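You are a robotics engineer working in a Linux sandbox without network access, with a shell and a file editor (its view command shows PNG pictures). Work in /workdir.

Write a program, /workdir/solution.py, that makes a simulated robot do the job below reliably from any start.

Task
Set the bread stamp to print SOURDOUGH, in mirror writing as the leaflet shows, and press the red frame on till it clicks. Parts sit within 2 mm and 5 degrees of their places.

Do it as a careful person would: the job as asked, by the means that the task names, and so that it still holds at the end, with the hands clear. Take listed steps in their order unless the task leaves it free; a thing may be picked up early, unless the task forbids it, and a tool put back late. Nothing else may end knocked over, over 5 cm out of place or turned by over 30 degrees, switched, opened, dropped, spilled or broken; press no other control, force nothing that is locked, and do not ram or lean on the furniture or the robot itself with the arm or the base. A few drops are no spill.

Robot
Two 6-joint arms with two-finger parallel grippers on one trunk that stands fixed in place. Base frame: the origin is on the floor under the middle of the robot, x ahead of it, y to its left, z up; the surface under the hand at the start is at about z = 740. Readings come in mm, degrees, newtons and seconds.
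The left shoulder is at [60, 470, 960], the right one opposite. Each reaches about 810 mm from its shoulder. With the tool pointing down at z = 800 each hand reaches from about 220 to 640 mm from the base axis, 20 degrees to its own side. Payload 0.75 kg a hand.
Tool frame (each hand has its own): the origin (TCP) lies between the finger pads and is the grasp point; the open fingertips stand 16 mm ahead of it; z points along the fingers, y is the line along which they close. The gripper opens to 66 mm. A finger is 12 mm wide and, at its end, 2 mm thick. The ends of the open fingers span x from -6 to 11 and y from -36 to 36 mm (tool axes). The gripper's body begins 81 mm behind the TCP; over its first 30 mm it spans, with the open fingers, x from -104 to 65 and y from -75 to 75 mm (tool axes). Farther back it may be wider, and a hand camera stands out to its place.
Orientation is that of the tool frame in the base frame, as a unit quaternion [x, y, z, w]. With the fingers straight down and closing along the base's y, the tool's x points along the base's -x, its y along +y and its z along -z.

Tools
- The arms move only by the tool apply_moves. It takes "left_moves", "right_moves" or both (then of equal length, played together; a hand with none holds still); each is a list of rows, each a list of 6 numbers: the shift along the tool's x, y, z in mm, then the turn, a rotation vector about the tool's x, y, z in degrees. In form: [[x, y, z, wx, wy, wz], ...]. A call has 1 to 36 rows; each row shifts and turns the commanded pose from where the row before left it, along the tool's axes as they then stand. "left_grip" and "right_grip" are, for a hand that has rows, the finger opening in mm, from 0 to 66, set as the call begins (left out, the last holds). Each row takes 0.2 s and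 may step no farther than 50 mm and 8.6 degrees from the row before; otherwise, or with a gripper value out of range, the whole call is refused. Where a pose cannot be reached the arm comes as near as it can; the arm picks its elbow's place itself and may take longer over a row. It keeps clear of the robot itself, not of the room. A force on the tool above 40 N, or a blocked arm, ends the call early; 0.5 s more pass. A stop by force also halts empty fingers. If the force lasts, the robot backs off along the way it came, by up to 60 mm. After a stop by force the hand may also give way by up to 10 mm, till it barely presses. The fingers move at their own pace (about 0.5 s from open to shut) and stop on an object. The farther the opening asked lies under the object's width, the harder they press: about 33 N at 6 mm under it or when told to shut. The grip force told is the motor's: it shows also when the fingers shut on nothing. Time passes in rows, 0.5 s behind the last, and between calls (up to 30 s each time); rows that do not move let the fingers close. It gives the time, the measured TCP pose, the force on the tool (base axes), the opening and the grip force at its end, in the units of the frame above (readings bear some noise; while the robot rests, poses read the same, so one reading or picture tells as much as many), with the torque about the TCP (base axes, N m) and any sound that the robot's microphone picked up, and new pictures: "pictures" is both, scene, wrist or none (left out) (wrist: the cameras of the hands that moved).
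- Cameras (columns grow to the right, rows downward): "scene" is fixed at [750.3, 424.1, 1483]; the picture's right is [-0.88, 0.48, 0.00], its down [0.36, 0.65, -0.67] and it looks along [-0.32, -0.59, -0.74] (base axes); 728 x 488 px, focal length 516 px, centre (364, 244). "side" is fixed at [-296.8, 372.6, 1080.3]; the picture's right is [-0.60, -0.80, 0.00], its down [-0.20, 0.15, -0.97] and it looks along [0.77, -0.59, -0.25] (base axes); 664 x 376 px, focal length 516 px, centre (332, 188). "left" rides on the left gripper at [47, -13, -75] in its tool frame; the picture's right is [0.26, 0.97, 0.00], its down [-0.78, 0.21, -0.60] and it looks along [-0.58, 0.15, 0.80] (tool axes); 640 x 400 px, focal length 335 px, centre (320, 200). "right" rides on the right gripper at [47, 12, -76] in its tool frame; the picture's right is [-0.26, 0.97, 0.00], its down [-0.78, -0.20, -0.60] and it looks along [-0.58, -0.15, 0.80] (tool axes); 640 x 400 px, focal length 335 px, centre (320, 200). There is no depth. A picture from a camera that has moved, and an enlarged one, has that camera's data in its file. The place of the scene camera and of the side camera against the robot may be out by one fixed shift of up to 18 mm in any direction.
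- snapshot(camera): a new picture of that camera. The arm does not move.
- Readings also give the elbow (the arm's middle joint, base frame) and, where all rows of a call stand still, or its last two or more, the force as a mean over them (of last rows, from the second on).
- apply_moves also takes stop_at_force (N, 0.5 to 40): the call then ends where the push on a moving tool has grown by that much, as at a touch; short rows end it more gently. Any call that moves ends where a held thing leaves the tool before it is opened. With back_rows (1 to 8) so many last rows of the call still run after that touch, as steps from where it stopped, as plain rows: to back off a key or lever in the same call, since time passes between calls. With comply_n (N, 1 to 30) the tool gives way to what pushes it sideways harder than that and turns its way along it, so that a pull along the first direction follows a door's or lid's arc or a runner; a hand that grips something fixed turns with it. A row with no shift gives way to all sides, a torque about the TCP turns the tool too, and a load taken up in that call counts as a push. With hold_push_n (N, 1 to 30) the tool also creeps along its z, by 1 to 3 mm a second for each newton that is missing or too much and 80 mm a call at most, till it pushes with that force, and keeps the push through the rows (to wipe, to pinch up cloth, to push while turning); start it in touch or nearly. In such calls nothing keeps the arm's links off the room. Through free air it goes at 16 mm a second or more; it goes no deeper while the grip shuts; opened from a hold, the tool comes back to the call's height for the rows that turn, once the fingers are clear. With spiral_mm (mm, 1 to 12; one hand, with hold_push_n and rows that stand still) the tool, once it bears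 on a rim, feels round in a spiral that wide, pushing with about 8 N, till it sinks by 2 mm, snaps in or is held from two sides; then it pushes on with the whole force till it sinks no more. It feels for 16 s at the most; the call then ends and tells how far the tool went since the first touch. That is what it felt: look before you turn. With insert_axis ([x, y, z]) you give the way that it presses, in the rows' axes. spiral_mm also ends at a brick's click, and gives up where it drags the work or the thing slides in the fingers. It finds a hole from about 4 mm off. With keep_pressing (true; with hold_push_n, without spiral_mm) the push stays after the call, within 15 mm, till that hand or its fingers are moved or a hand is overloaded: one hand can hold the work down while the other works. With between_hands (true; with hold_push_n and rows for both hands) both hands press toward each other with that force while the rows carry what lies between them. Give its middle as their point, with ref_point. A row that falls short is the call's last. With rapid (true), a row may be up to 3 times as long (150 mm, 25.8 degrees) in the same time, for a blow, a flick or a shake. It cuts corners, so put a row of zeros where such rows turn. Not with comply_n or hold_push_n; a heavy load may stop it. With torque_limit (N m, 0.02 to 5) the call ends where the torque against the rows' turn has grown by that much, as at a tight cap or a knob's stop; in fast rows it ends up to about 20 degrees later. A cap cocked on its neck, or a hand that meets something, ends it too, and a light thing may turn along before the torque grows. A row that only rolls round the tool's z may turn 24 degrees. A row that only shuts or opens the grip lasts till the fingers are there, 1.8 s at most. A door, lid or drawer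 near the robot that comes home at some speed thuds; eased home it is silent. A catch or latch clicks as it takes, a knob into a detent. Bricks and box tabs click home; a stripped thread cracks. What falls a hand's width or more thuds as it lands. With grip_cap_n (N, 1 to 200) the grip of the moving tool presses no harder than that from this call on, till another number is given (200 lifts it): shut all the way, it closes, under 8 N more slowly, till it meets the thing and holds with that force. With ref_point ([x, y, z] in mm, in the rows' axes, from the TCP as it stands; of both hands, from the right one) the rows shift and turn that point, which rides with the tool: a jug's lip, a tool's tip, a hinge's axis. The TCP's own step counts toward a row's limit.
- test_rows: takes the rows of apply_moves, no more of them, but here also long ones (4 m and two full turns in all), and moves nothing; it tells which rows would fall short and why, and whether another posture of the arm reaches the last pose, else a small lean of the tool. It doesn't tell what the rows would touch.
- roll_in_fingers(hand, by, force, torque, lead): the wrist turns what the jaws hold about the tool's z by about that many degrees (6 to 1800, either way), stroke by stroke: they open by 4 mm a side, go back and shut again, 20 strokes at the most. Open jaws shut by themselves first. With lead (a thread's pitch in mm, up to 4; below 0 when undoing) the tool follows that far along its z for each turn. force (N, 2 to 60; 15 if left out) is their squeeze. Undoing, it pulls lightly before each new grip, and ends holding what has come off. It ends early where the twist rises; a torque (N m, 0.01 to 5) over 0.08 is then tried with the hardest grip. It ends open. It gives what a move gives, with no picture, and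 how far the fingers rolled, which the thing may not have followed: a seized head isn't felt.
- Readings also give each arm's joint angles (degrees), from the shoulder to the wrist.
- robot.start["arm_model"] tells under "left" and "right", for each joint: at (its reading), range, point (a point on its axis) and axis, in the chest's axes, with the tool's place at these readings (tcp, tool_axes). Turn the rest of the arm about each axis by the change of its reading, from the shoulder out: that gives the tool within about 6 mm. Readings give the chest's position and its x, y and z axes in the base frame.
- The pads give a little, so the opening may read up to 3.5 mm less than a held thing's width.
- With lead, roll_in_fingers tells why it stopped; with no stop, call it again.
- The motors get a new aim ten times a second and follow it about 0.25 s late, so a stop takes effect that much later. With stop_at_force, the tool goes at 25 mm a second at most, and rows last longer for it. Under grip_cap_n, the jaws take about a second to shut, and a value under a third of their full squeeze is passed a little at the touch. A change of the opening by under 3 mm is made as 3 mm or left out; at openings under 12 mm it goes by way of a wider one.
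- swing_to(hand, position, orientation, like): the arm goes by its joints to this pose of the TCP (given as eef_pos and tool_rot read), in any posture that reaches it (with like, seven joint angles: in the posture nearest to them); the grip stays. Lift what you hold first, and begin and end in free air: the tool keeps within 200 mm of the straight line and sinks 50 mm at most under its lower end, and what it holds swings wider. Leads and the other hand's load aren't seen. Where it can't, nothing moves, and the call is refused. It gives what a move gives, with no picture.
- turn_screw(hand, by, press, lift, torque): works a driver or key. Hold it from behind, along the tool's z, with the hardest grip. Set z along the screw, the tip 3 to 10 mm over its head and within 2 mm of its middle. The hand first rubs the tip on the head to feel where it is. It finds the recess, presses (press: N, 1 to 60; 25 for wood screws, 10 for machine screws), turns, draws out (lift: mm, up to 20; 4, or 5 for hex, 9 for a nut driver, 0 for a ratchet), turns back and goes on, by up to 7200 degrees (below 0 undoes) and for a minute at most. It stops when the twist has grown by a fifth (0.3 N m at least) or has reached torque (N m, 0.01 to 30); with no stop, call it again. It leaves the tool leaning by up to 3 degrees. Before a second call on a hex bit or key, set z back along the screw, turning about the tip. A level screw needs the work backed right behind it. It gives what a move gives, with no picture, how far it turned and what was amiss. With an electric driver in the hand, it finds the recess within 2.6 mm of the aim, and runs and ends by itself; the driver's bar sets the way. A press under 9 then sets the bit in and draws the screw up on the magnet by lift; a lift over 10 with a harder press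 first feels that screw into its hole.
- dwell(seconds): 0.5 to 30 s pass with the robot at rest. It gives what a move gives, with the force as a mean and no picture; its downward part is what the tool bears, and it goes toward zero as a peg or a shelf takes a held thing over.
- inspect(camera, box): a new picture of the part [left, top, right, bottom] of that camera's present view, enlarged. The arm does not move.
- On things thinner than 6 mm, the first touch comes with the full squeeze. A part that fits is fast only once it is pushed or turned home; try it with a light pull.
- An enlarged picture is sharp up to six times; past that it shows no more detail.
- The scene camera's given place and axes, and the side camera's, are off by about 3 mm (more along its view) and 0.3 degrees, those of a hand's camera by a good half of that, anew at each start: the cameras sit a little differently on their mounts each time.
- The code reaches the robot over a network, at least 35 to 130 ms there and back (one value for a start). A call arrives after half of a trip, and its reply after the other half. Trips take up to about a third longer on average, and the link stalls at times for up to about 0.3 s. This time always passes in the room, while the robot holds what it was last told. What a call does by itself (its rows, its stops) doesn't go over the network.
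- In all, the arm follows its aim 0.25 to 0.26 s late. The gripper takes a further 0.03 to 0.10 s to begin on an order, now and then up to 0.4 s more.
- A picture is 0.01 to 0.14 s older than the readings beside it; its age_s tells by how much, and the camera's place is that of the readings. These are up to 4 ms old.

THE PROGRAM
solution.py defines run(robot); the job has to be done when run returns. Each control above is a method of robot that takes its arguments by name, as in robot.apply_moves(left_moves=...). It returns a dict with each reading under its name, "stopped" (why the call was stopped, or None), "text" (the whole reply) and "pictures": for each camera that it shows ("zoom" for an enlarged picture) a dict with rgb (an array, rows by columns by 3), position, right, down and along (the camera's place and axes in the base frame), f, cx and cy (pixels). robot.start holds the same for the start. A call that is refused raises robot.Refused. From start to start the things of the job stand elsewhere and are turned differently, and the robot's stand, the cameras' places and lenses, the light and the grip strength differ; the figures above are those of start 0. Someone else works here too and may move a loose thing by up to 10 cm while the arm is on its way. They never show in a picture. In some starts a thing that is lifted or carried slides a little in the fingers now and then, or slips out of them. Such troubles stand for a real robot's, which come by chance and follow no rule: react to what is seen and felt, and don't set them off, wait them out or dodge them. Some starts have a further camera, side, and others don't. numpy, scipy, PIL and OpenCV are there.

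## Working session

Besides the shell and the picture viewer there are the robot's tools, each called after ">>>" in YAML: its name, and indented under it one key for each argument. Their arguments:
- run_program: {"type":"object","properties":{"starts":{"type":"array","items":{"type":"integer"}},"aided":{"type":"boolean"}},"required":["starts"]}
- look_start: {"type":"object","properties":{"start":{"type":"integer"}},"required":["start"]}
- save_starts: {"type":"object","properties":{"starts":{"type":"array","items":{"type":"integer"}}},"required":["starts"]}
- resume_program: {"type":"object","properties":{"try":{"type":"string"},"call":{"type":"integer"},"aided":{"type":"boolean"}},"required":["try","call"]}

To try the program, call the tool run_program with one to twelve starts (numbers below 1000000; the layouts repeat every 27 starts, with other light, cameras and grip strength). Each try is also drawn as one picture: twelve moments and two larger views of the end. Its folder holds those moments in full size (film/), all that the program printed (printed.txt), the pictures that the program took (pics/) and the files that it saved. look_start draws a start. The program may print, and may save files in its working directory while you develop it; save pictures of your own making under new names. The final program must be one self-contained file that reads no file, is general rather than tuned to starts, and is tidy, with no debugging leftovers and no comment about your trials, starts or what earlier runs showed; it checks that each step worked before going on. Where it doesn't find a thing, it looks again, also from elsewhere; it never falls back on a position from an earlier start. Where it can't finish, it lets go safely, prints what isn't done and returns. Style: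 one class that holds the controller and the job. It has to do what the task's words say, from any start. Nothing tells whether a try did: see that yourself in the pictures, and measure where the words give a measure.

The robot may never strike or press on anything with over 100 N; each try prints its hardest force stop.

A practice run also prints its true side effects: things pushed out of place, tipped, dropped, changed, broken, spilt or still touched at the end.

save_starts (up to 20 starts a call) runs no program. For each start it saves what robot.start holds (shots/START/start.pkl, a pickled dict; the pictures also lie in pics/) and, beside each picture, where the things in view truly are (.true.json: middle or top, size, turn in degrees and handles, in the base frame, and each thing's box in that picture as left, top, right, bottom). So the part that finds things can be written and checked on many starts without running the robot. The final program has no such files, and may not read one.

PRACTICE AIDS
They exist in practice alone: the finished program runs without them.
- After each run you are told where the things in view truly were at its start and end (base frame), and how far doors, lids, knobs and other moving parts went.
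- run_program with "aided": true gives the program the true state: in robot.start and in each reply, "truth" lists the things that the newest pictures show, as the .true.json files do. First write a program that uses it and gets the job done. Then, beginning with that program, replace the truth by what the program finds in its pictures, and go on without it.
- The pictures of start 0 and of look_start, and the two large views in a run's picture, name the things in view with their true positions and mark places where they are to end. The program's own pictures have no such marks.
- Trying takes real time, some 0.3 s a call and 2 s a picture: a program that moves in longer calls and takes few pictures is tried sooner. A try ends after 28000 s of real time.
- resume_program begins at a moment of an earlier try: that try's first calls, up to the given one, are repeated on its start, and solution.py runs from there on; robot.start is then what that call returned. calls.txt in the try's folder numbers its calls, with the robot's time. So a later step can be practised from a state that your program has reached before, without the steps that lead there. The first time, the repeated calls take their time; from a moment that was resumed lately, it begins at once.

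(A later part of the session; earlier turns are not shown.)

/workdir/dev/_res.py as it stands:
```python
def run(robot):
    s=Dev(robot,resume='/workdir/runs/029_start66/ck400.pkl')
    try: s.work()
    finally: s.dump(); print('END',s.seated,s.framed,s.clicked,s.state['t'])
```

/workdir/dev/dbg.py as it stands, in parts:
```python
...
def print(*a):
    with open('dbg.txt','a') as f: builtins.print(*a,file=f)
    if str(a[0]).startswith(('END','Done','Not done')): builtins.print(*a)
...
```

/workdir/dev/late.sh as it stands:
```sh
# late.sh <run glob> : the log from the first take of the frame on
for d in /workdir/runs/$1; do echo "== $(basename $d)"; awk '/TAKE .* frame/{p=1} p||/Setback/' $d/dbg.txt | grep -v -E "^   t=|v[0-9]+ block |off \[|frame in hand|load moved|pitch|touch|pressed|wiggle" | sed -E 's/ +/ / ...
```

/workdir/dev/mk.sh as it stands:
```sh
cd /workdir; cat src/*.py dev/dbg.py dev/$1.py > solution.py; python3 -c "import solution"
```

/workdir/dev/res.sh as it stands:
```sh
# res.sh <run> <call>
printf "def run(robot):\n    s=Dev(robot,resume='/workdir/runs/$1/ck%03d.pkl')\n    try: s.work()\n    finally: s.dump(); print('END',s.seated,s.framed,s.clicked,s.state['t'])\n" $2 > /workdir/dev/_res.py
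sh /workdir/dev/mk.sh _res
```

```bash
cd /workdir && sh dev/late.sh '034*'; sh dev/res.sh 029_start66 400
```

```text
== 034_start61
TAKE right frame [ 372. -304.] -60 spin 90 tilt 38 x 104  width 18 
#428  v158 fallen [ 576 -476 741 -2 -0 4 ] [ 135 -255 -28 -2 -1 19] 
#432 TAKE right frame [ 576. -476.] 5 spin -0 tilt -0 x -0  width 42  hole 0 0 8 
#459 HEARD 466 ['heard: snap'] None {} 
#468  v173 spare E [ 56 83 0. 0. 0. -19] TAKE right E [ 550. -364.] -119 spin -0 tilt -0 x -0  width 17 
#490  v179 spare E [-2 -0 0. 0. 0. 2] 
#495  v181 spare Y [ 2 -2 0. 0. 0. 1] Done: the stamp prints SOURDOUGH, and the frame has clicked home. END SOURDOUGH True True 751 
```

>>> resume_program:
  try: "029_start66"
  call: 400

```text
start 66: the program ran to its end; ended at 790 s after 93 calls; force stops 1, the hardest at 40 N; side effects: none; picture: runs/035_start66/film.png
truly, at the start (base frame, mm): bread stamp block middle [466.0, -85.0, 758.0], turned -84.0 degrees; letter s block middle [451.0, 145.0, 753.0], turned 44.0 degrees; letter o block middle [291.0, 99.0, 753.0], turned -76.0 degrees; letter u block middle [378.0, -84.0, 753.0], turned -121.0 degrees; letter r block middle [406.0, 74.0, 753.0], turned 134.0 degrees; letter d block middle [395.0, 151.0, 753.0], turned 22.0 degrees; letter o block middle [366.0, -38.0, 753.0], turned 128.0 degrees; letter u block middle [340.0, -196.0, 753.0], turned 9.0 degrees; letter g block middle [460.0, -415.0, 753.0], turned 44.0 degrees; letter h block middle [384.0, -167.0, 753.0], turned -15.0 degrees; stamp frame middle [602.0, -160.0, 745.0], turned -84.0 degrees; letter y block middle [327.0, -105.0, 753.0], turned -85.0 degrees; thermometer middle [362.0, 255.0, 748.0], turned -82.0 degrees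; letter e block middle [482.0, -285.0, 753.0], turned -98.0 degrees; green mailer right inner wall middle [402.0, 353.0, 741.0], turned to 0.0 degrees (shut 90.0, open 0.0); green mailer right wall top middle [402.0, 385.0, 741.0], turned to 0.0 degrees (shut 90.0, open 0.0)
truly, at the end (base frame, mm): bread stamp block middle [466.0, -84.0, 758.0], turned -85.0 degrees; letter s block middle [474.0, -168.0, 774.0], turned -85.0 degrees; letter o block middle [464.0, -63.0, 774.0], turned -85.0 degrees; letter u block middle [470.0, -126.0, 774.0], turned -85.0 degrees; letter r block middle [468.0, -105.0, 774.0], turned -85.0 degrees; letter d block middle [466.0, -84.0, 774.0], turned -85.0 degrees; letter o block middle [472.0, -147.0, 774.0], turned -85.0 degrees; letter u block middle [462.0, -42.0, 774.0], turned -85.0 degrees; letter g block middle [460.0, -22.0, 774.0], turned -85.0 degrees; letter h block middle [458.0, -1.0, 774.0], turned -85.0 degrees; stamp frame middle [466.0, -84.0, 774.0], turned 95.0 degrees; green mailer right front ear middle [320.0, 426.0, 741.0], turned to -0.0 degrees (shut 90.0, open 0.0); green mailer right outer wall middle [402.0, 417.0, 741.0], turned to -0.0 degrees (shut 90.0, open 0.0); green mailer right wall top middle [402.0, 385.0, 741.0], turned to 0.0 degrees (shut 90.0, open 0.0); green mailer right inner wall middle [402.0, 353.0, 741.0], turned to 0.0 degrees (shut 90.0, open 0.0); green mailer front wall middle [319.0, 540.0, 741.0], turned to 0.0 degrees (shut 90.0, open 0.0)
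truly, parts that move: green mailer right inner wall turns from 90 (shut) to 0 (open) degrees: 0 at the start, 0 to 0 on the way, 0 at the end; green mailer right wall top turns from 90 (shut) to 0 (open) degrees: 0 at the start, 0 to 0 on the way, 0 at the end; green mailer right front ear turns from 90 (shut) to 0 (open) degrees: -0 at the start, -0 to -0 on the way, -0 at the end; green mailer right outer wall turns from 90 (shut) to 0 (open) degrees: -0 at the start, -0 to -0 on the way, -0 at the end; green mailer front wall turns from 90 (shut) to 0 (open) degrees: 0 at the start, 0 to 0 on the way, 0 at the end
Done: the stamp prints SOURDOUGH, and the frame has clicked home.
END SOURDOUGH True True 789.9
```

```bash
cd /workdir && sh dev/late.sh '035*'
```

```text
== 035_start66
TAKE right frame [ 492. -376.] 0 spin 90 tilt 38 x -104  width 18 
#418  v146 fallen [387 115 739 -2 0 34] [-196 -56 -30 -2 -1 121] 
#423 TAKE left frame [387. 115.] 35 spin -0 tilt -0 x -0  width 43 
#439 TAKE right frame [372. 80.] 60 spin -0 tilt -15 x -18  width 43  hole 0 0 8 
#470 HEARD 478 ['heard: snap'] stopped in row 6 (right hand): the force on the tool passed its limit at 40 N (the readings are from after the stop); the commanded pose is
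#480  v164 spare E [ 7 -4 0. 0. 0. -1] 
#484  v167 spare Y [ 8 4 0. 0. 0. -0] Done: the stamp prints SOURDOUGH, and the frame has clicked home. END SOURDOUGH True True 789 
```

```bash
cd /workdir && sh dev/mk.sh full && cp -r src dev/keep/src_036
```

```text
(no output)
```

>>> run_program:
  starts: [69,70,71,72,73,74,75,76,77,78,79,80]

```text
start 69: the program ran to its end; ended at 728 s after 434 calls; force stops 0; side effects: none; picture: runs/036_start69/film.png
truly, at the start (base frame, mm): bread stamp block middle [481.0, -130.0, 758.0], turned -85.0 degrees; letter s block middle [481.0, 27.0, 753.0], turned 129.0 degrees; letter o block middle [600.0, -291.0, 753.0], turned 152.0 degrees; letter u block middle [409.0, -301.0, 753.0], turned 175.0 degrees; letter r block middle [355.0, -190.0, 753.0], turned 94.0 degrees; letter d block middle [277.0, -195.0, 753.0], turned -74.0 degrees; letter o block middle [335.0, 106.0, 753.0], turned 66.0 degrees; letter u block middle [402.0, -217.0, 753.0], turned 159.0 degrees; letter g block middle [357.0, -225.0, 753.0], turned -88.0 degrees; letter h block middle [386.0, -53.0, 753.0], turned 96.0 degrees; stamp frame middle [578.0, -76.0, 745.0], turned -82.0 degrees; letter y block middle [327.0, -155.0, 753.0], turned -85.0 degrees; thermometer middle [362.0, 205.0, 748.0], turned -82.0 degrees; letter e block middle [482.0, -335.0, 753.0], turned -98.0 degrees; green mailer right inner wall middle [402.0, 303.0, 741.0], turned to 0.0 degrees (shut 90.0, open 0.0); salt box middle [537.0, 280.0, 748.0], turned -98.0 degrees
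truly, at the end (base frame, mm): bread stamp block middle [481.0, -127.0, 758.0], turned -87.0 degrees; letter s block middle [486.0, -210.0, 774.0], turned -87.0 degrees; letter o block middle [484.0, -189.0, 774.0], turned -87.0 degrees; letter u block middle [483.0, -168.0, 774.0], turned -87.0 degrees; letter r block middle [482.0, -148.0, 774.0], turned -86.0 degrees; letter d block middle [481.0, -127.0, 774.0], turned -87.0 degrees; letter o block middle [479.0, -106.0, 774.0], turned -87.0 degrees; letter u block middle [478.0, -85.0, 774.0], turned -87.0 degrees; letter g block middle [477.0, -64.0, 774.0], turned -86.0 degrees; letter h block middle [476.0, -43.0, 774.0], turned 93.0 degrees; stamp frame middle [481.0, -127.0, 774.0], turned -87.0 degrees; green mailer right front ear middle [320.0, 376.0, 741.0], turned to -0.0 degrees (shut 90.0, open 0.0); green mailer front wall middle [319.0, 490.0, 741.0], turned to 0.0 degrees (shut 90.0, open 0.0); green mailer right outer wall middle [402.0, 367.0, 741.0], turned to -0.0 degrees (shut 90.0, open 0.0); green mailer middle [402.0, 490.0, 741.0], turned -90.0 degrees; green mailer right wall top middle [402.0, 335.0, 741.0], turned to 0.0 degrees (shut 90.0, open 0.0)
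truly, parts that move: green mailer right inner wall turns from 90 (shut) to 0 (open) degrees: 0 at the start, 0 to 0 on the way, 0 at the end; green mailer right front ear turns from 90 (shut) to 0 (open) degrees: -0 at the start, -0 to -0 on the way, -0 at the end; green mailer front wall turns from 90 (shut) to 0 (open) degrees: 0 at the start, 0 to 0 on the way, 0 at the end; green mailer right outer wall turns from 90 (shut) to 0 (open) degrees: -0 at the start, -0 to -0 on the way, -0 at the end; green mailer right wall top turns from 90 (shut) to 0 (open) degrees: 0 at the start, 0 to 0 on the way, 0 at the end
Done: the stamp prints SOURDOUGH, and the frame has clicked home.
END SOURDOUGH True True 727.6

start 70: the program ran to its end; ended at 739 s after 437 calls; force stops 1, the hardest at 40 N; side effects: none; picture: runs/036_start70/film.png
truly, at the start (base frame, mm): bread stamp block middle [464.0, -130.0, 758.0], turned -91.0 degrees; letter s block middle [568.0, 25.0, 753.0], turned -173.0 degrees; letter o block middle [397.0, 99.0, 753.0], turned -19.0 degrees; letter u block middle [505.0, -340.0, 753.0], turned -42.0 degrees; letter r block middle [315.0, 33.0, 753.0], turned 20.0 degrees; letter d block middle [430.0, -354.0, 753.0], turned 62.0 degrees; letter o block middle [444.0, 41.0, 753.0], turned 103.0 degrees; letter u block middle [357.0, -30.0, 753.0], turned -64.0 degrees; letter g block middle [343.0, -168.0, 753.0], turned -111.0 degrees; letter h block middle [521.0, 188.0, 753.0], turned -129.0 degrees; stamp frame middle [602.0, -164.0, 745.0], turned 83.0 degrees; letter y block middle [327.0, -105.0, 753.0], turned -85.0 degrees; thermometer middle [362.0, 255.0, 748.0], turned -82.0 degrees; letter e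 block middle [482.0, -285.0, 753.0], turned -98.0 degrees; green mailer right inner wall middle [401.0, 354.0, 741.0], turned to 0.0 degrees (shut 90.0, open 0.0); salt box middle [537.0, 330.0, 748.0], turned -98.0 degrees
truly, at the end (base frame, mm): bread stamp block middle [468.0, -128.0, 758.0], turned -93.0 degrees; letter s block middle [463.0, -212.0, 774.0], turned 87.0 degrees; letter o block middle [464.0, -191.0, 774.0], turned 87.0 degrees; letter u block middle [466.0, -170.0, 774.0], turned -94.0 degrees; letter r block middle [467.0, -149.0, 774.0], turned -94.0 degrees; letter d block middle [468.0, -128.0, 774.0], turned -93.0 degrees; letter o block middle [469.0, -107.0, 774.0], turned 87.0 degrees; letter u block middle [471.0, -86.0, 774.0], turned -93.0 degrees; letter g block middle [472.0, -65.0, 774.0], turned -94.0 degrees; letter h block middle [474.0, -45.0, 774.0], turned 87.0 degrees; stamp frame middle [468.0, -128.0, 774.0], turned 87.0 degrees; green mailer right front ear middle [320.0, 427.0, 741.0], turned to -0.0 degrees (shut 90.0, open 0.0); green mailer right outer wall middle [401.0, 418.0, 741.0], turned to -0.0 degrees (shut 90.0, open 0.0); green mailer right wall top middle [401.0, 385.0, 741.0], turned to 0.0 degrees (shut 90.0, open 0.0); green mailer right inner wall middle [401.0, 354.0, 741.0], turned to 0.0 degrees (shut 90.0, open 0.0); green mailer front wall middle [319.0, 540.0, 741.0], turned to 0.0 degrees (shut 90.0, open 0.0)
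truly, parts that move: green mailer right inner wall turns from 90 (shut) to 0 (open) degrees: 0 at the start, 0 to 0 on the way, 0 at the end; green mailer right front ear turns from 90 (shut) to 0 (open) degrees: -0 at the start, -0 to -0 on the way, -0 at the end; green mailer right outer wall turns from 90 (shut) to 0 (open) degrees: -0 at the start, -0 to -0 on the way, -0 at the end; green mailer right wall top turns from 90 (shut) to 0 (open) degrees: 0 at the start, 0 to 0 on the way, 0 at the end; green mailer front wall turns from 90 (shut) to 0 (open) degrees: 0 at the start, 0 to 0 on the way, 0 at the end; green mailer right lid wing turns from 90 (shut) to 0 (open) degrees: 0 at the start, 0 to 0 on the way, 0 at the end
Done: the stamp prints SOURDOUGH, and the frame has clicked home.
END SOURDOUGH True True 738.8

start 71: the program ran to its end; ended at 668 s after 384 calls; force stops 0; side effects: none; picture: runs/036_start71/film.png
truly, at the start (base frame, mm): bread stamp block middle [462.0, -66.0, 758.0], turned -97.0 degrees; letter s block middle [363.0, -60.0, 753.0], turned -144.0 degrees; letter o block middle [360.0, -13.0, 753.0], turned -13.0 degrees; letter u block middle [300.0, -46.0, 753.0], turned -19.0 degrees; letter r block middle [413.0, 115.0, 753.0], turned -154.0 degrees; letter d block middle [434.0, -320.0, 753.0], turned 143.0 degrees; letter o block middle [331.0, 65.0, 753.0], turned -114.0 degrees; letter u block middle [321.0, 170.0, 753.0], turned 92.0 degrees; letter g block middle [403.0, -381.0, 753.0], turned 70.0 degrees; letter h block middle [376.0, -141.0, 753.0], turned -162.0 degrees; stamp frame middle [575.0, -128.0, 745.0], turned 82.0 degrees; letter y block middle [327.0, -105.0, 753.0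], turned -85.0 degrees; letter e block middle [482.0, -285.0, 753.0], turned -98.0 degrees; thermometer middle [362.0, 255.0, 748.0], turned -82.0 degrees; bread stamp leaflet middle [759.0, -56.0, 873.0], turned -96.0 degrees
truly, at the end (base frame, mm): bread stamp block middle [461.0, -64.0, 758.0], turned -97.0 degrees; letter s block middle [451.0, -147.0, 774.0], turned 83.0 degrees; letter o block middle [454.0, -126.0, 774.0], turned 83.0 degrees; letter u block middle [456.0, -105.0, 774.0], turned -97.0 degrees; letter r block middle [459.0, -84.0, 774.0], turned -97.0 degrees; letter d block middle [461.0, -64.0, 774.0], turned -97.0 degrees; letter o block middle [464.0, -43.0, 774.0], turned -97.0 degrees; letter u block middle [466.0, -22.0, 774.0], turned -97.0 degrees; letter g block middle [468.0, -1.0, 774.0], turned -97.0 degrees; letter h block middle [471.0, 20.0, 774.0], turned 83.0 degrees; stamp frame middle [461.0, -64.0, 774.0], turned 83.0 degrees; green mailer right front ear middle [320.0, 426.0, 741.0], turned to -0.0 degrees (shut 90.0, open 0.0); green mailer right outer wall middle [402.0, 417.0, 741.0], turned to -0.0 degrees (shut 90.0, open 0.0); green mailer right wall top middle [402.0, 385.0, 741.0], turned to 0.0 degrees (shut 90.0, open 0.0); green mailer right inner wall middle [402.0, 353.0, 741.0], turned to 0.0 degrees (shut 90.0, open 0.0); green mailer front wall middle [319.0, 540.0, 741.0], turned to 0.0 degrees (shut 90.0, open 0.0)
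truly, parts that move: green mailer right front ear turns from 90 (shut) to 0 (open) degrees: -0 at the start, -0 to -0 on the way, -0 at the end; green mailer right outer wall turns from 90 (shut) to 0 (open) degrees: -0 at the start, -0 to -0 on the way, -0 at the end; green mailer right wall top turns from 90 (shut) to 0 (open) degrees: 0 at the start, 0 to 0 on the way, 0 at the end; green mailer right inner wall turns from 90 (shut) to 0 (open) degrees: 0 at the start, 0 to 0 on the way, 0 at the end; green mailer front wall turns from 90 (shut) to 0 (open) degrees: 0 at the start, 0 to 0 on the way, 0 at the end
Done: the stamp prints SOURDOUGH, and the frame has clicked home.
END SOURDOUGH True True 668.4

start 72: the program ran to its end; ended at 769 s after 435 calls; force stops 1, the hardest at 40 N; side effects: none; picture: runs/036_start72/film.png
truly, at the start (base frame, mm): bread stamp block middle [478.0, -120.0, 758.0], turned -91.0 degrees; letter s block middle [282.0, -170.0, 753.0], turned 22.0 degrees; letter o block middle [500.0, 55.0, 753.0], turned 125.0 degrees; letter u block middle [437.0, -336.0, 753.0], turned 41.0 degrees; letter r block middle [406.0, 110.0, 753.0], turned 124.0 degrees; letter d block middle [393.0, -239.0, 753.0], turned 133.0 degrees; letter o block middle [400.0, -167.0, 753.0], turned 174.0 degrees; letter u block middle [533.0, 157.0, 753.0], turned -39.0 degrees; letter g block middle [388.0, 22.0, 753.0], turned -33.0 degrees; letter h block middle [437.0, 39.0, 753.0], turned -100.0 degrees; stamp frame middle [557.0, -216.0, 745.0], turned 91.0 degrees; thermometer middle [362.0, 255.0, 748.0], turned -82.0 degrees; letter y block middle [327.0, -105.0, 753.0], turned -85.0 degrees; green mailer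 right inner wall middle [402.0, 353.0, 741.0], turned to 0.0 degrees (shut 90.0, open 0.0); letter e block middle [482.0, -285.0, 753.0], turned -98.0 degrees; green mailer right wall top middle [402.0, 385.0, 741.0], turned to 0.0 degrees (shut 90.0, open 0.0)
truly, at the end (base frame, mm): bread stamp block middle [478.0, -120.0, 758.0], turned -91.0 degrees; letter s block middle [477.0, -203.0, 774.0], turned -91.0 degrees; letter o block middle [478.0, -99.0, 774.0], turned -91.0 degrees; letter u block middle [477.0, -161.0, 774.0], turned -91.0 degrees; letter r block middle [477.0, -141.0, 774.0], turned -91.0 degrees; letter d block middle [478.0, -120.0, 774.0], turned -91.0 degrees; letter o block middle [477.0, -183.0, 774.0], turned -91.0 degrees; letter u block middle [478.0, -78.0, 774.0], turned -91.0 degrees; letter g block middle [478.0, -57.0, 774.0], turned -91.0 degrees; letter h block middle [479.0, -36.0, 774.0], turned -91.0 degrees; stamp frame middle [478.0, -120.0, 774.0], turned 89.0 degrees; green mailer right front ear middle [320.0, 426.0, 741.0], turned to -0.0 degrees (shut 90.0, open 0.0); green mailer right outer wall middle [402.0, 417.0, 741.0], turned to -0.0 degrees (shut 90.0, open 0.0); green mailer right wall top middle [402.0, 385.0, 741.0], turned to 0.0 degrees (shut 90.0, open 0.0); green mailer right inner wall middle [402.0, 353.0, 741.0], turned to 0.0 degrees (shut 90.0, open 0.0); green mailer front wall middle [319.0, 540.0, 741.0], turned to 0.0 degrees (shut 90.0, open 0.0)
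truly, parts that move: green mailer right inner wall turns from 90 (shut) to 0 (open) degrees: 0 at the start, 0 to 0 on the way, 0 at the end; green mailer right wall top turns from 90 (shut) to 0 (open) degrees: 0 at the start, 0 to 0 on the way, 0 at the end; green mailer right front ear turns from 90 (shut) to 0 (open) degrees: -0 at the start, -0 to -0 on the way, -0 at the end; green mailer right outer wall turns from 90 (shut) to 0 (open) degrees: -0 at the start, -0 to -0 on the way, -0 at the end; green mailer front wall turns from 90 (shut) to 0 (open) degrees: 0 at the start, 0 to 0 on the way, 0 at the end
Done: the stamp prints SOURDOUGH, and the frame has clicked home.
END SOURDOUGH True True 769.2

start 73: the program ran to its end; ended at 716 s after 397 calls; force stops 0; side effects: none; picture: runs/036_start73/film.png
truly, at the start (base frame, mm): bread stamp block middle [416.0, -188.0, 758.0], turned -91.0 degrees; letter s block middle [290.0, 6.0, 753.0], turned -4.0 degrees; letter o block middle [318.0, -44.0, 753.0], turned -10.0 degrees; letter u block middle [392.0, -496.0, 753.0], turned 105.0 degrees; letter r block middle [433.0, 23.0, 753.0], turned -37.0 degrees; letter d block middle [335.0, -428.0, 753.0], turned -133.0 degrees; letter o block middle [353.0, 68.0, 753.0], turned -31.0 degrees; letter u block middle [533.0, 27.0, 753.0], turned -4.0 degrees; letter g block middle [321.0, -203.0, 753.0], turned 91.0 degrees; letter h block middle [423.0, -28.0, 753.0], turned -56.0 degrees; stamp frame middle [530.0, -168.0, 745.0], turned 85.0 degrees; thermometer middle [312.0, 205.0, 748.0], turned -82.0 degrees; letter y block middle [277.0, -155.0, 753.0], turned -85.0 degrees; letter e block middle [432.0, -335.0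, 753.0], turned -98.0 degrees; green mailer right inner wall middle [351.0, 303.0, 741.0], turned to 0.0 degrees (shut 90.0, open 0.0); salt box middle [487.0, 280.0, 748.0], turned -98.0 degrees
truly, at the end (base frame, mm): bread stamp block middle [417.0, -188.0, 758.0], turned -90.0 degrees; letter s block middle [417.0, -272.0, 774.0], turned -90.0 degrees; letter o block middle [417.0, -251.0, 774.0], turned 90.0 degrees; letter u block middle [417.0, -230.0, 774.0], turned -90.0 degrees; letter r block middle [418.0, -209.0, 774.0], turned -91.0 degrees; letter d block middle [417.0, -188.0, 774.0], turned -90.0 degrees; letter o block middle [417.0, -167.0, 774.0], turned 90.0 degrees; letter u block middle [417.0, -146.0, 774.0], turned -90.0 degrees; letter g block middle [418.0, -125.0, 774.0], turned -90.0 degrees; letter h block middle [418.0, -104.0, 774.0], turned 90.0 degrees; stamp frame middle [417.0, -188.0, 774.0], turned 90.0 degrees; green mailer right outer wall middle [351.0, 368.0, 741.0], turned to -0.0 degrees (shut 90.0, open 0.0); green mailer middle [351.0, 490.0, 741.0], turned -90.0 degrees; green mailer right wall top middle [351.0, 335.0, 741.0], turned to 0.0 degrees (shut 90.0, open 0.0); green mailer front wall middle [269.0, 490.0, 741.0], turned to 0.0 degrees (shut 90.0, open 0.0); green mailer right inner wall middle [351.0, 303.0, 741.0], turned to 0.0 degrees (shut 90.0, open 0.0)
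truly, parts that move: green mailer right inner wall turns from 90 (shut) to 0 (open) degrees: 0 at the start, 0 to 0 on the way, 0 at the end; green mailer right outer wall turns from 90 (shut) to 0 (open) degrees: -0 at the start, -0 to -0 on the way, -0 at the end; green mailer right wall top turns from 90 (shut) to 0 (open) degrees: 0 at the start, 0 to 0 on the way, 0 at the end; green mailer right back ear turns from 90 (shut) to 0 (open) degrees: 0 at the start, 0 to 0 on the way, 0 at the end; green mailer right lid wing turns from 90 (shut) to 0 (open) degrees: 0 at the start, 0 to 0 on the way, 0 at the end; green mailer front wall turns from 90 (shut) to 0 (open) degrees: 0 at the start, 0 to 0 on the way, 0 at the end
Done: the stamp prints SOURDOUGH, and the frame has clicked home.
END SOURDOUGH True True 716.2

start 74: the program ran to its end; ended at 637 s after 370 calls; force stops 0; side effects: none; picture: runs/036_start74/film.png
truly, at the start (base frame, mm): bread stamp block middle [467.0, -144.0, 758.0], turned -93.0 degrees; letter s block middle [382.0, -84.0, 753.0], turned -155.0 degrees; letter o block middle [407.0, -393.0, 753.0], turned -68.0 degrees; letter u block middle [397.0, -323.0, 753.0], turned 37.0 degrees; letter r block middle [325.0, 48.0, 753.0], turned 117.0 degrees; letter d block middle [338.0, -60.0, 753.0], turned -62.0 degrees; letter o block middle [448.0, 104.0, 753.0], turned 21.0 degrees; letter u block middle [385.0, -184.0, 753.0], turned -96.0 degrees; letter g block middle [303.0, -244.0, 753.0], turned -36.0 degrees; letter h block middle [584.0, -72.0, 753.0], turned 144.0 degrees; stamp frame middle [592.0, -259.0, 745.0], turned 94.0 degrees; thermometer middle [362.0, 205.0, 748.0], turned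 -82.0 degrees; letter e block middle [482.0, -335.0, 753.0], turned -98.0 degrees; letter y block middle [327.0, -155.0, 753.0], turned -85.0 degrees; green mailer right inner wall middle [402.0, 303.0, 741.0], turned to 0.0 degrees (shut 90.0, open 0.0); green mailer right wall top middle [402.0, 335.0, 741.0], turned to 0.0 degrees (shut 90.0, open 0.0)
truly, at the end (base frame, mm): bread stamp block middle [467.0, -144.0, 758.0], turned -94.0 degrees; letter s block middle [461.0, -228.0, 774.0], turned 86.0 degrees; letter o block middle [462.0, -207.0, 774.0], turned 86.0 degrees; letter u block middle [464.0, -186.0, 774.0], turned -94.0 degrees; letter r block middle [465.0, -165.0, 774.0], turned -94.0 degrees; letter d block middle [467.0, -144.0, 774.0], turned -94.0 degrees; letter o block middle [468.0, -124.0, 774.0], turned -94.0 degrees; letter u block middle [470.0, -103.0, 774.0], turned -94.0 degrees; letter g block middle [471.0, -82.0, 774.0], turned -94.0 degrees; letter h block middle [473.0, -61.0, 774.0], turned 86.0 degrees; stamp frame middle [467.0, -144.0, 774.0], turned 86.0 degrees; green mailer right front ear middle [320.0, 376.0, 741.0], turned to -0.0 degrees (shut 90.0, open 0.0); green mailer front wall middle [319.0, 490.0, 741.0], turned to 0.0 degrees (shut 90.0, open 0.0); green mailer right outer wall middle [402.0, 367.0, 741.0], turned to -0.0 degrees (shut 90.0, open 0.0); green mailer middle [402.0, 490.0, 741.0], turned -90.0 degrees; green mailer right wall top middle [402.0, 335.0, 741.0], turned to 0.0 degrees (shut 90.0, open 0.0)
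truly, parts that move: green mailer right inner wall turns from 90 (shut) to 0 (open) degrees: 0 at the start, 0 to 0 on the way, 0 at the end; green mailer right wall top turns from 90 (shut) to 0 (open) degrees: 0 at the start, 0 to 0 on the way, 0 at the end; green mailer right front ear turns from 90 (shut) to 0 (open) degrees: -0 at the start, -0 to -0 on the way, -0 at the end; green mailer front wall turns from 90 (shut) to 0 (open) degrees: 0 at the start, 0 to 0 on the way, 0 at the end; green mailer right outer wall turns from 90 (shut) to 0 (open) degrees: -0 at the start, -0 to -0 on the way, -0 at the end
Done: the stamp prints SOURDOUGH, and the frame has clicked home.
END SOURDOUGH True True 637.0

start 75: the program ran to its end; ended at 972 s after 532 calls; force stops 0; side effects: none; picture: runs/036_start75/film.png
truly, at the start (base frame, mm): bread stamp block middle [498.0, -68.0, 758.0], turned -88.0 degrees; letter s block middle [408.0, 1.0, 753.0], turned 69.0 degrees; letter o block middle [415.0, -352.0, 753.0], turned -14.0 degrees; letter u block middle [297.0, -40.0, 753.0], turned 72.0 degrees; letter r block middle [415.0, -109.0, 753.0], turned -138.0 degrees; letter d block middle [579.0, -210.0, 753.0], turned 128.0 degrees; letter o block middle [472.0, 116.0, 753.0], turned -113.0 degrees; letter u block middle [378.0, 56.0, 753.0], turned 102.0 degrees; letter g block middle [302.0, -263.0, 753.0], turned 138.0 degrees; letter h block middle [410.0, -199.0, 753.0], turned 103.0 degrees; stamp frame middle [602.0, -43.0, 745.0], turned -104.0 degrees; letter e block middle [482.0, -285.0, 753.0], turned -98.0 degrees; letter y block middle [327.0, -105.0, 753.0], turned -85.0 degrees; thermometer middle [362.0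, 255.0, 748.0], turned -82.0 degrees; green mailer right inner wall middle [402.0, 353.0, 741.0], turned to 0.0 degrees (shut 90.0, open 0.0); green mailer right wall top middle [402.0, 385.0, 741.0], turned to 0.0 degrees (shut 90.0, open 0.0)
truly, at the end (base frame, mm): bread stamp block middle [498.0, -66.0, 758.0], turned -88.0 degrees; letter s block middle [501.0, -150.0, 774.0], turned -88.0 degrees; letter o block middle [500.0, -129.0, 774.0], turned -88.0 degrees; letter u block middle [499.0, -108.0, 774.0], turned -88.0 degrees; letter r block middle [499.0, -87.0, 774.0], turned -88.0 degrees; letter d block middle [498.0, -66.0, 774.0], turned -88.0 degrees; letter o block middle [497.0, -46.0, 774.0], turned -88.0 degrees; letter u block middle [497.0, -25.0, 774.0], turned -88.0 degrees; letter g block middle [496.0, -3.0, 774.0], turned -88.0 degrees; letter h block middle [495.0, 18.0, 774.0], turned 91.0 degrees; stamp frame middle [498.0, -66.0, 774.0], turned -88.0 degrees; green mailer right inner wall middle [402.0, 353.0, 741.0], turned to 0.0 degrees (shut 90.0, open 0.0); thermometer middle [362.0, 255.0, 748.0], turned -82.0 degrees; letter e block middle [482.0, -285.0, 753.0], turned -98.0 degrees; letter y block middle [327.0, -105.0, 753.0], turned -85.0 degrees
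truly, parts that move: green mailer right inner wall turns from 90 (shut) to 0 (open) degrees: 0 at the start, 0 to 0 on the way, 0 at the end; green mailer right wall top turns from 90 (shut) to 0 (open) degrees: 0 at the start, 0 to 0 on the way, 0 at the end; green mailer right front ear turns from 90 (shut) to 0 (open) degrees: -0 at the start, -0 to -0 on the way, -0 at the end; green mailer right outer wall turns from 90 (shut) to 0 (open) degrees: -0 at the start, -0 to -0 on the way, -0 at the end; green mailer right back ear turns from 90 (shut) to 0 (open) degrees: 0 at the start, 0 to 0 on the way, 0 at the end; green mailer front wall turns from 90 (shut) to 0 (open) degrees: 0 at the start, 0 to 0 on the way, 0 at the end
Done: the stamp prints SOURDOUGH, and the frame has clicked home.
END SOURDOUGH True True 972.1

start 76: the program ran to its end; ended at 767 s after 414 calls; force stops 0; side effects: none; picture: runs/036_start76/film.png
truly, at the start (base frame, mm): bread stamp block middle [495.0, -120.0, 758.0], turned -70.0 degrees; letter s block middle [573.0, 75.0, 753.0], turned -161.0 degrees; letter o block middle [400.0, -359.0, 753.0], turned 36.0 degrees; letter u block middle [377.0, -286.0, 753.0], turned 180.0 degrees; letter r block middle [380.0, -193.0, 753.0], turned 69.0 degrees; letter d block middle [608.0, 0.0, 753.0], turned 25.0 degrees; letter o block middle [420.0, 169.0, 753.0], turned -84.0 degrees; letter u block middle [330.0, -159.0, 753.0], turned 178.0 degrees; letter g block middle [308.0, -250.0, 753.0], turned 25.0 degrees; letter h block middle [356.0, -59.0, 753.0], turned -35.0 degrees; stamp frame middle [607.0, -268.0, 745.0], turned 88.0 degrees; letter e block middle [482.0, -285.0, 753.0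], turned -98.0 degrees; letter y block middle [327.0, -105.0, 753.0], turned -85.0 degrees; thermometer middle [362.0, 255.0, 748.0], turned -82.0 degrees
truly, at the end (base frame, mm): bread stamp block middle [498.0, -117.0, 758.0], turned -69.0 degrees; letter s block middle [528.0, -196.0, 774.0], turned 111.0 degrees; letter o block middle [520.0, -176.0, 774.0], turned -69.0 degrees; letter u block middle [513.0, -156.0, 774.0], turned -69.0 degrees; letter r block middle [505.0, -137.0, 774.0], turned -69.0 degrees; letter d block middle [498.0, -118.0, 774.0], turned -69.0 degrees; letter o block middle [491.0, -98.0, 774.0], turned 111.0 degrees; letter u block middle [483.0, -79.0, 774.0], turned -69.0 degrees; letter g block middle [475.0, -59.0, 774.0], turned -69.0 degrees; letter h block middle [468.0, -39.0, 774.0], turned -69.0 degrees; stamp frame middle [498.0, -117.0, 774.0], turned 111.0 degrees; green mailer right front ear middle [320.0, 426.0, 741.0], turned to -0.0 degrees (shut 90.0, open 0.0); green mailer right outer wall middle [402.0, 417.0, 741.0], turned to -0.0 degrees (shut 90.0, open 0.0); green mailer right wall top middle [402.0, 385.0, 741.0], turned to 0.0 degrees (shut 90.0, open 0.0); green mailer right inner wall middle [402.0, 353.0, 741.0], turned to 0.0 degrees (shut 90.0, open 0.0); green mailer front wall middle [319.0, 540.0, 741.0], turned to 0.0 degrees (shut 90.0, open 0.0)
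truly, parts that move: green mailer right front ear turns from 90 (shut) to 0 (open) degrees: -0 at the start, -0 to -0 on the way, -0 at the end; green mailer right outer wall turns from 90 (shut) to 0 (open) degrees: -0 at the start, -0 to -0 on the way, -0 at the end; green mailer right wall top turns from 90 (shut) to 0 (open) degrees: 0 at the start, 0 to 0 on the way, 0 at the end; green mailer right inner wall turns from 90 (shut) to 0 (open) degrees: 0 at the start, 0 to 0 on the way, 0 at the end; green mailer front wall turns from 90 (shut) to 0 (open) degrees: 0 at the start, 0 to 0 on the way, 0 at the end
Done: the stamp prints SOURDOUGH, and the frame has clicked home.
END SOURDOUGH True True 766.6

start 77: the program ran to its end; ended at 742 s after 447 calls; force stops 0; side effects: none; picture: runs/036_start77/film.png
truly, at the start (base frame, mm): bread stamp block middle [503.0, -160.0, 758.0], turned 74.0 degrees; letter s block middle [628.0, -54.0, 753.0], turned 106.0 degrees; letter o block middle [484.0, -334.0, 753.0], turned 63.0 degrees; letter u block middle [429.0, -388.0, 753.0], turned -31.0 degrees; letter r block middle [592.0, 66.0, 753.0], turned 156.0 degrees; letter d block middle [363.0, -299.0, 753.0], turned 165.0 degrees; letter o block middle [454.0, -9.0, 753.0], turned -137.0 degrees; letter u block middle [387.0, -208.0, 753.0], turned -17.0 degrees; letter g block middle [371.0, -75.0, 753.0], turned 67.0 degrees; letter h block middle [520.0, 64.0, 753.0], turned 153.0 degrees; stamp frame middle [609.0, -262.0, 745.0], turned -92.0 degrees; letter y block middle [377.0, -155.0, 753.0], turned -85.0 degrees; thermometer middle [412.0, 205.0, 748.0], turned -82.0 degrees; letter e block middle [532.0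, -335.0, 753.0], turned -98.0 degrees; green mailer right inner wall middle [452.0, 303.0, 741.0], turned to 0.0 degrees (shut 90.0, open 0.0); green mailer right wall top middle [452.0, 335.0, 741.0], turned to 0.0 degrees (shut 90.0, open 0.0)
truly, at the end (base frame, mm): bread stamp block middle [506.0, -157.0, 758.0], turned 73.0 degrees; letter s block middle [481.0, -237.0, 774.0], turned -107.0 degrees; letter o block middle [487.0, -217.0, 774.0], turned -107.0 degrees; letter u block middle [493.0, -197.0, 774.0], turned -107.0 degrees; letter r block middle [499.0, -177.0, 774.0], turned -107.0 degrees; letter d block middle [505.0, -157.0, 774.0], turned -107.0 degrees; letter o block middle [512.0, -137.0, 774.0], turned -107.0 degrees; letter u block middle [518.0, -117.0, 774.0], turned -107.0 degrees; letter g block middle [524.0, -97.0, 774.0], turned -107.0 degrees; letter h block middle [530.0, -77.0, 774.0], turned 73.0 degrees; stamp frame middle [506.0, -157.0, 774.0], turned -107.0 degrees; green mailer right front ear middle [370.0, 376.0, 741.0], turned to -0.0 degrees (shut 90.0, open 0.0); green mailer front wall middle [369.0, 490.0, 741.0], turned to 0.0 degrees (shut 90.0, open 0.0); green mailer right outer wall middle [452.0, 367.0, 741.0], turned to -0.0 degrees (shut 90.0, open 0.0); green mailer middle [452.0, 490.0, 741.0], turned -90.0 degrees; green mailer right wall top middle [452.0, 335.0, 741.0], turned to 0.0 degrees (shut 90.0, open 0.0)
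truly, parts that move: green mailer right inner wall turns from 90 (shut) to 0 (open) degrees: 0 at the start, 0 to 0 on the way, 0 at the end; green mailer right wall top turns from 90 (shut) to 0 (open) degrees: 0 at the start, 0 to 0 on the way, 0 at the end; green mailer right front ear turns from 90 (shut) to 0 (open) degrees: -0 at the start, -0 to -0 on the way, -0 at the end; green mailer front wall turns from 90 (shut) to 0 (open) degrees: 0 at the start, 0 to 0 on the way, 0 at the end; green mailer right outer wall turns from 90 (shut) to 0 (open) degrees: -0 at the start, -0 to -0 on the way, -0 at the end
Done: the stamp prints SOURDOUGH, and the frame has clicked home.
END SOURDOUGH True True 742.5

start 78: the program ran to its end; ended at 664 s after 381 calls; force stops 0; side effects: none; picture: runs/036_start78/film.png
truly, at the start (base frame, mm): bread stamp block middle [417.0, -170.0, 758.0], turned -89.0 degrees; letter s block middle [323.0, -27.0, 753.0], turned -55.0 degrees; letter o block middle [325.0, 21.0, 753.0], turned 122.0 degrees; letter u block middle [524.0, -290.0, 753.0], turned -153.0 degrees; letter r block middle [398.0, 109.0, 753.0], turned -51.0 degrees; letter d block middle [262.0, -271.0, 753.0], turned 113.0 degrees; letter o block middle [268.0, 136.0, 753.0], turned 88.0 degrees; letter u block middle [342.0, -96.0, 753.0], turned -179.0 degrees; letter g block middle [473.0, -201.0, 753.0], turned 168.0 degrees; letter h block middle [310.0, 98.0, 753.0], turned 117.0 degrees; stamp frame middle [509.0, -18.0, 745.0], turned 91.0 degrees; thermometer middle [312.0, 205.0, 748.0], turned -82.0 degrees; letter e block middle [432.0, -335.0, 753.0], turned -98.0 degrees; letter y block middle [277.0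, -155.0, 753.0], turned -85.0 degrees; green mailer right inner wall middle [352.0, 303.0, 741.0], turned to 0.0 degrees (shut 90.0, open 0.0); salt box middle [487.0, 280.0, 748.0], turned -98.0 degrees
truly, at the end (base frame, mm): bread stamp block middle [422.0, -165.0, 758.0], turned -90.0 degrees; letter s block middle [422.0, -249.0, 774.0], turned 90.0 degrees; letter o block middle [422.0, -228.0, 774.0], turned -90.0 degrees; letter u block middle [422.0, -207.0, 774.0], turned -90.0 degrees; letter r block middle [422.0, -186.0, 774.0], turned -90.0 degrees; letter d block middle [422.0, -165.0, 774.0], turned -90.0 degrees; letter o block middle [422.0, -144.0, 774.0], turned 90.0 degrees; letter u block middle [422.0, -123.0, 774.0], turned -90.0 degrees; letter g block middle [422.0, -102.0, 774.0], turned -90.0 degrees; letter h block middle [422.0, -81.0, 774.0], turned 90.0 degrees; stamp frame middle [422.0, -165.0, 774.0], turned 90.0 degrees; green mailer right outer wall middle [352.0, 367.0, 741.0], turned to -0.0 degrees (shut 90.0, open 0.0); green mailer middle [352.0, 490.0, 741.0], turned -90.0 degrees; green mailer right front ear middle [270.0, 376.0, 741.0], turned to -0.0 degrees (shut 90.0, open 0.0); green mailer front wall middle [269.0, 490.0, 741.0], turned to 0.0 degrees (shut 90.0, open 0.0); green mailer right wall top middle [352.0, 335.0, 741.0], turned to 0.0 degrees (shut 90.0, open 0.0)
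truly, parts that move: green mailer right inner wall turns from 90 (shut) to 0 (open) degrees: 0 at the start, 0 to 0 on the way, 0 at the end; green mailer right outer wall turns from 90 (shut) to 0 (open) degrees: -0 at the start, -0 to -0 on the way, -0 at the end; green mailer right front ear turns from 90 (shut) to 0 (open) degrees: -0 at the start, -0 to -0 on the way, -0 at the end; green mailer right wall top turns from 90 (shut) to 0 (open) degrees: 0 at the start, 0 to 0 on the way, 0 at the end; green mailer right back ear turns from 90 (shut) to 0 (open) degrees: 0 at the start, 0 to 0 on the way, 0 at the end; green mailer right lid wing turns from 90 (shut) to 0 (open) degrees: 0 at the start, 0 to 0 on the way, 0 at the end; green mailer front wall turns from 90 (shut) to 0 (open) degrees: 0 at the start, 0 to 0 on the way, 0 at the end
Done: the stamp prints SOURDOUGH, and the frame has clicked home.
END SOURDOUGH True True 664.4

start 79: the program ran to its end; ended at 659 s after 374 calls; force stops 0; side effects: none; picture: runs/036_start79/film.png
truly, at the start (base frame, mm): bread stamp block middle [411.0, -114.0, 758.0], turned -96.0 degrees; letter s block middle [274.0, -216.0, 753.0], turned -142.0 degrees; letter o block middle [278.0, 89.0, 753.0], turned 144.0 degrees; letter u block middle [267.0, -330.0, 753.0], turned 87.0 degrees; letter r block middle [309.0, -263.0, 753.0], turned -78.0 degrees; letter d block middle [558.0, -290.0, 753.0], turned 24.0 degrees; letter o block middle [325.0, -124.0, 753.0], turned 136.0 degrees; letter u block middle [404.0, 72.0, 753.0], turned 99.0 degrees; letter g block middle [314.0, -14.0, 753.0], turned -88.0 degrees; letter h block middle [278.0, 27.0, 753.0], turned 23.0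 degrees; stamp frame middle [533.0, -4.0, 745.0], turned -85.0 degrees; letter e block middle [432.0, -335.0, 753.0], turned -98.0 degrees; thermometer middle [312.0, 205.0, 748.0], turned -82.0 degrees; letter y block middle [277.0, -155.0, 753.0], turned -85.0 degrees; green mailer right inner wall middle [352.0, 303.0, 741.0], turned to 0.0 degrees (shut 90.0, open 0.0); salt box middle [487.0, 280.0, 748.0], turned -98.0 degrees
truly, at the end (base frame, mm): bread stamp block middle [410.0, -110.0, 758.0], turned -96.0 degrees; letter s block middle [401.0, -193.0, 774.0], turned 84.0 degrees; letter o block middle [412.0, -89.0, 774.0], turned -96.0 degrees; letter u block middle [405.0, -151.0, 774.0], turned -96.0 degrees; letter r block middle [408.0, -130.0, 774.0], turned -96.0 degrees; letter d block middle [410.0, -110.0, 774.0], turned -96.0 degrees; letter o block middle [403.0, -172.0, 774.0], turned -96.0 degrees; letter u block middle [415.0, -68.0, 774.0], turned -96.0 degrees; letter g block middle [417.0, -47.0, 774.0], turned -96.0 degrees; letter h block middle [419.0, -26.0, 774.0], turned -96.0 degrees; stamp frame middle [410.0, -110.0, 774.0], turned -96.0 degrees; green mailer right outer wall middle [352.0, 367.0, 741.0], turned to -0.0 degrees (shut 90.0, open 0.0); green mailer right front ear middle [270.0, 376.0, 741.0], turned to -0.0 degrees (shut 90.0, open 0.0); green mailer middle [352.0, 490.0, 741.0], turned -90.0 degrees; green mailer front wall middle [269.0, 490.0, 741.0], turned to 0.0 degrees (shut 90.0, open 0.0); green mailer right wall top middle [352.0, 335.0, 741.0], turned to 0.0 degrees (shut 90.0, open 0.0)
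truly, parts that move: green mailer right inner wall turns from 90 (shut) to 0 (open) degrees: 0 at the start, 0 to 0 on the way, 0 at the end; green mailer right outer wall turns from 90 (shut) to 0 (open) degrees: -0 at the start, -0 to -0 on the way, -0 at the end; green mailer right front ear turns from 90 (shut) to 0 (open) degrees: -0 at the start, -0 to -0 on the way, -0 at the end; green mailer front wall turns from 90 (shut) to 0 (open) degrees: 0 at the start, 0 to 0 on the way, 0 at the end; green mailer right wall top turns from 90 (shut) to 0 (open) degrees: 0 at the start, 0 to 0 on the way, 0 at the end; green mailer right back ear turns from 90 (shut) to 0 (open) degrees: 0 at the start, 0 to 0 on the way, 0 at the end
Done: the stamp prints SOURDOUGH, and the frame has clicked home.
END SOURDOUGH True True 658.9

start 80: the program ran to its end; ended at 665 s after 371 calls; force stops 0; side effects: none; picture: runs/036_start80/film.png
truly, at the start (base frame, mm): bread stamp block middle [436.0, -165.0, 758.0], turned -85.0 degrees; letter s block middle [366.0, -36.0, 753.0], turned -142.0 degrees; letter o block middle [451.0, 89.0, 753.0], turned 25.0 degrees; letter u block middle [363.0, -163.0, 753.0], turned 158.0 degrees; letter r block middle [601.0, -74.0, 753.0], turned 59.0 degrees; letter d block middle [290.0, -6.0, 753.0], turned 53.0 degrees; letter o block middle [346.0, 41.0, 753.0], turned -92.0 degrees; letter u block middle [286.0, 49.0, 753.0], turned -54.0 degrees; letter g block middle [351.0, -227.0, 753.0], turned 1.0 degrees; letter h block middle [479.0, 34.0, 753.0], turned 18.0 degrees; stamp frame middle [522.0, -157.0, 745.0], turned -88.0 degrees; letter e block middle [432.0, -335.0, 753.0], turned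 -98.0 degrees; letter y block middle [277.0, -155.0, 753.0], turned -85.0 degrees; thermometer middle [312.0, 205.0, 748.0], turned -82.0 degrees; bread stamp leaflet middle [741.0, -212.0, 873.0], turned -92.0 degrees; green mailer right inner wall middle [352.0, 303.0, 741.0], turned to 0.0 degrees (shut 90.0, open 0.0)
truly, at the end (base frame, mm): bread stamp block middle [437.0, -164.0, 758.0], turned -85.0 degrees; letter s block middle [444.0, -247.0, 774.0], turned 95.0 degrees; letter o block middle [435.0, -143.0, 774.0], turned 95.0 degrees; letter u block middle [441.0, -206.0, 774.0], turned -86.0 degrees; letter r block middle [439.0, -185.0, 774.0], turned -86.0 degrees; letter d block middle [437.0, -164.0, 774.0], turned -86.0 degrees; letter o block middle [442.0, -226.0, 774.0], turned 95.0 degrees; letter u block middle [434.0, -122.0, 774.0], turned -85.0 degrees; letter g block middle [432.0, -101.0, 774.0], turned -85.0 degrees; letter h block middle [430.0, -80.0, 774.0], turned -85.0 degrees; stamp frame middle [437.0, -164.0, 774.0], turned -85.0 degrees; letter e block middle [432.0, -335.0, 753.0], turned -98.0 degrees; thermometer middle [312.0, 205.0, 748.0], turned -82.0 degrees; salt box middle [487.0, 280.0, 748.0], turned -98.0 degrees; letter y block middle [277.0, -155.0, 753.0], turned -85.0 degrees
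truly, parts that move: green mailer right inner wall turns from 90 (shut) to 0 (open) degrees: 0 at the start, 0 to 0 on the way, 0 at the end; green mailer right outer wall turns from 90 (shut) to 0 (open) degrees: -0 at the start, -0 to -0 on the way, -0 at the end; green mailer right front ear turns from 90 (shut) to 0 (open) degrees: -0 at the start, -0 to -0 on the way, -0 at the end; green mailer front wall turns from 90 (shut) to 0 (open) degrees: 0 at the start, 0 to 0 on the way, 0 at the end; green mailer right wall top turns from 90 (shut) to 0 (open) degrees: 0 at the start, 0 to 0 on the way, 0 at the end; green mailer right lid wing turns from 90 (shut) to 0 (open) degrees: 0 at the start, 0 to 0 on the way, 0 at the end; green mailer right back ear turns from 90 (shut) to 0 (open) degrees: 0 at the start, 0 to 0 on the way, 0 at the end
Done: the stamp prints SOURDOUGH, and the frame has clicked home.
END SOURDOUGH True True 665.2
```

>>> look_start:
  start: 77

```text
t: 0.0
left_eef_pos: [351.5, 26.4, 955.1]
left_tool_rot: [0.003, 1.0, 0.01, -0.006]
left_contact_force: [0.6, -0.1, 0.1]
left_wrist_torque: [0.04, -0.01, -0.02]
left_width: 66.0
left_gripper_force: 0.1
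left_joint angles: [56.7, 39.1, 0.0, 51.0, 0.0, 91.3, 56.4]
left_elbow: [189.0, 273.0, 1155.0]
right_eef_pos: [348.8, -230.6, 991.1]
right_tool_rot: [-0.001, 1.0, -0.007, -0.007]
right_contact_force: [0.2, -1.0, 0.1]
right_wrist_torque: [-0.02, 0.01, 0.03]
right_width: 66.0
right_gripper_force: 0.1
right_joint angles: [39.7, 5.1, 0.0, 97.0, 0.0, 79.1, 39.6]
right_elbow: [126.0, -415.1, 1254.0]
chest position: [-0.1, -0.0, 959.9]
chest axes: [[1.0, 0.0, 0.0], [0.0, 1.0, 0.0], [0.0, 0.0, 1.0]]
pictures: runs/037_start77/pics/000_scene.png, runs/037_start77/pics/000_right.png, runs/037_start77/pics/000_left.png, runs/037_start77/pics/000_side.png
```

```bash
cd /workdir && python3 dev/t24.py 036; grep -h Setback runs/036*/dbg.txt | sort | uniq -c; grep -h -o "seated \[.*" runs/0{24,27,29,36}*/dbg.txt | python3 -c "
import sys,numpy as np
v=[[float(x) for x in l.split('[')[1].strip(' ]\n').split()] for l in sys.stdin]
v=[[x for x in r if x>0][-1] for r in v if any(r)]
print(len(v),np.sort(v)[:25])"
```

```text
109
A
[[-6.5 -5.8 -5.  -3.1 -1.9 -0.1  1.8  3.1  3.2]
 [-4.5 -4.4 -3.9 -2.1 -0.1  1.   2.6  4.2  5.5]
 [35.5 35.7 36.9 38.9 40.1 41.2 42.2 43.  43.8]]
B
[[-5.7 -3.6 -3.1 -2.2 -1.6 -0.7  1.   2.1  2.4]
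 [-3.9 -2.6 -1.9 -0.9 -0.1  0.7  1.6  2.5  3. ]
 [12.6 14.2 15.8 17.1 17.4 17.9 18.7 19.3 20.1]]
take err
[[-4.6 -3.5 -2.5 -0.8 -0.1  0.7  1.8  2.4  3.8]
 [-2.9 -2.7 -2.  -0.9 -0.   0.8  1.9  2.5  2.8]
 [-7.4 -5.  -3.2 -0.9 -0.   0.5  1.2  1.9  2.3]]
risky []
B risky []
[ 0  0  0  0 21 48 21 11  5  1  1  1]
      1 Setback: no way found to take the letter
      1 Setback: the D has been turned
      1 Setback: the O cannot be made out in the fingers
      2 Setback: the S is not where it was
      1 Setback: the U would not go into its place
      1 Setback: the fingers did not close well on the frame
      1 Setback: the frame is not in the fingers
      1 Setback: the right arm was stopped: stopped in row 4 (right hand): the held thing left the tool; the commanded pose is now the measured one
373 [0.49 0.55 0.55 0.58 0.58 0.59 0.59 0.63 0.63 0.64 0.64 0.64 0.64 0.65
 0.65 0.65 0.66 0.67 0.67 0.67 0.67 0.67 0.67 0.67 0.68]
```

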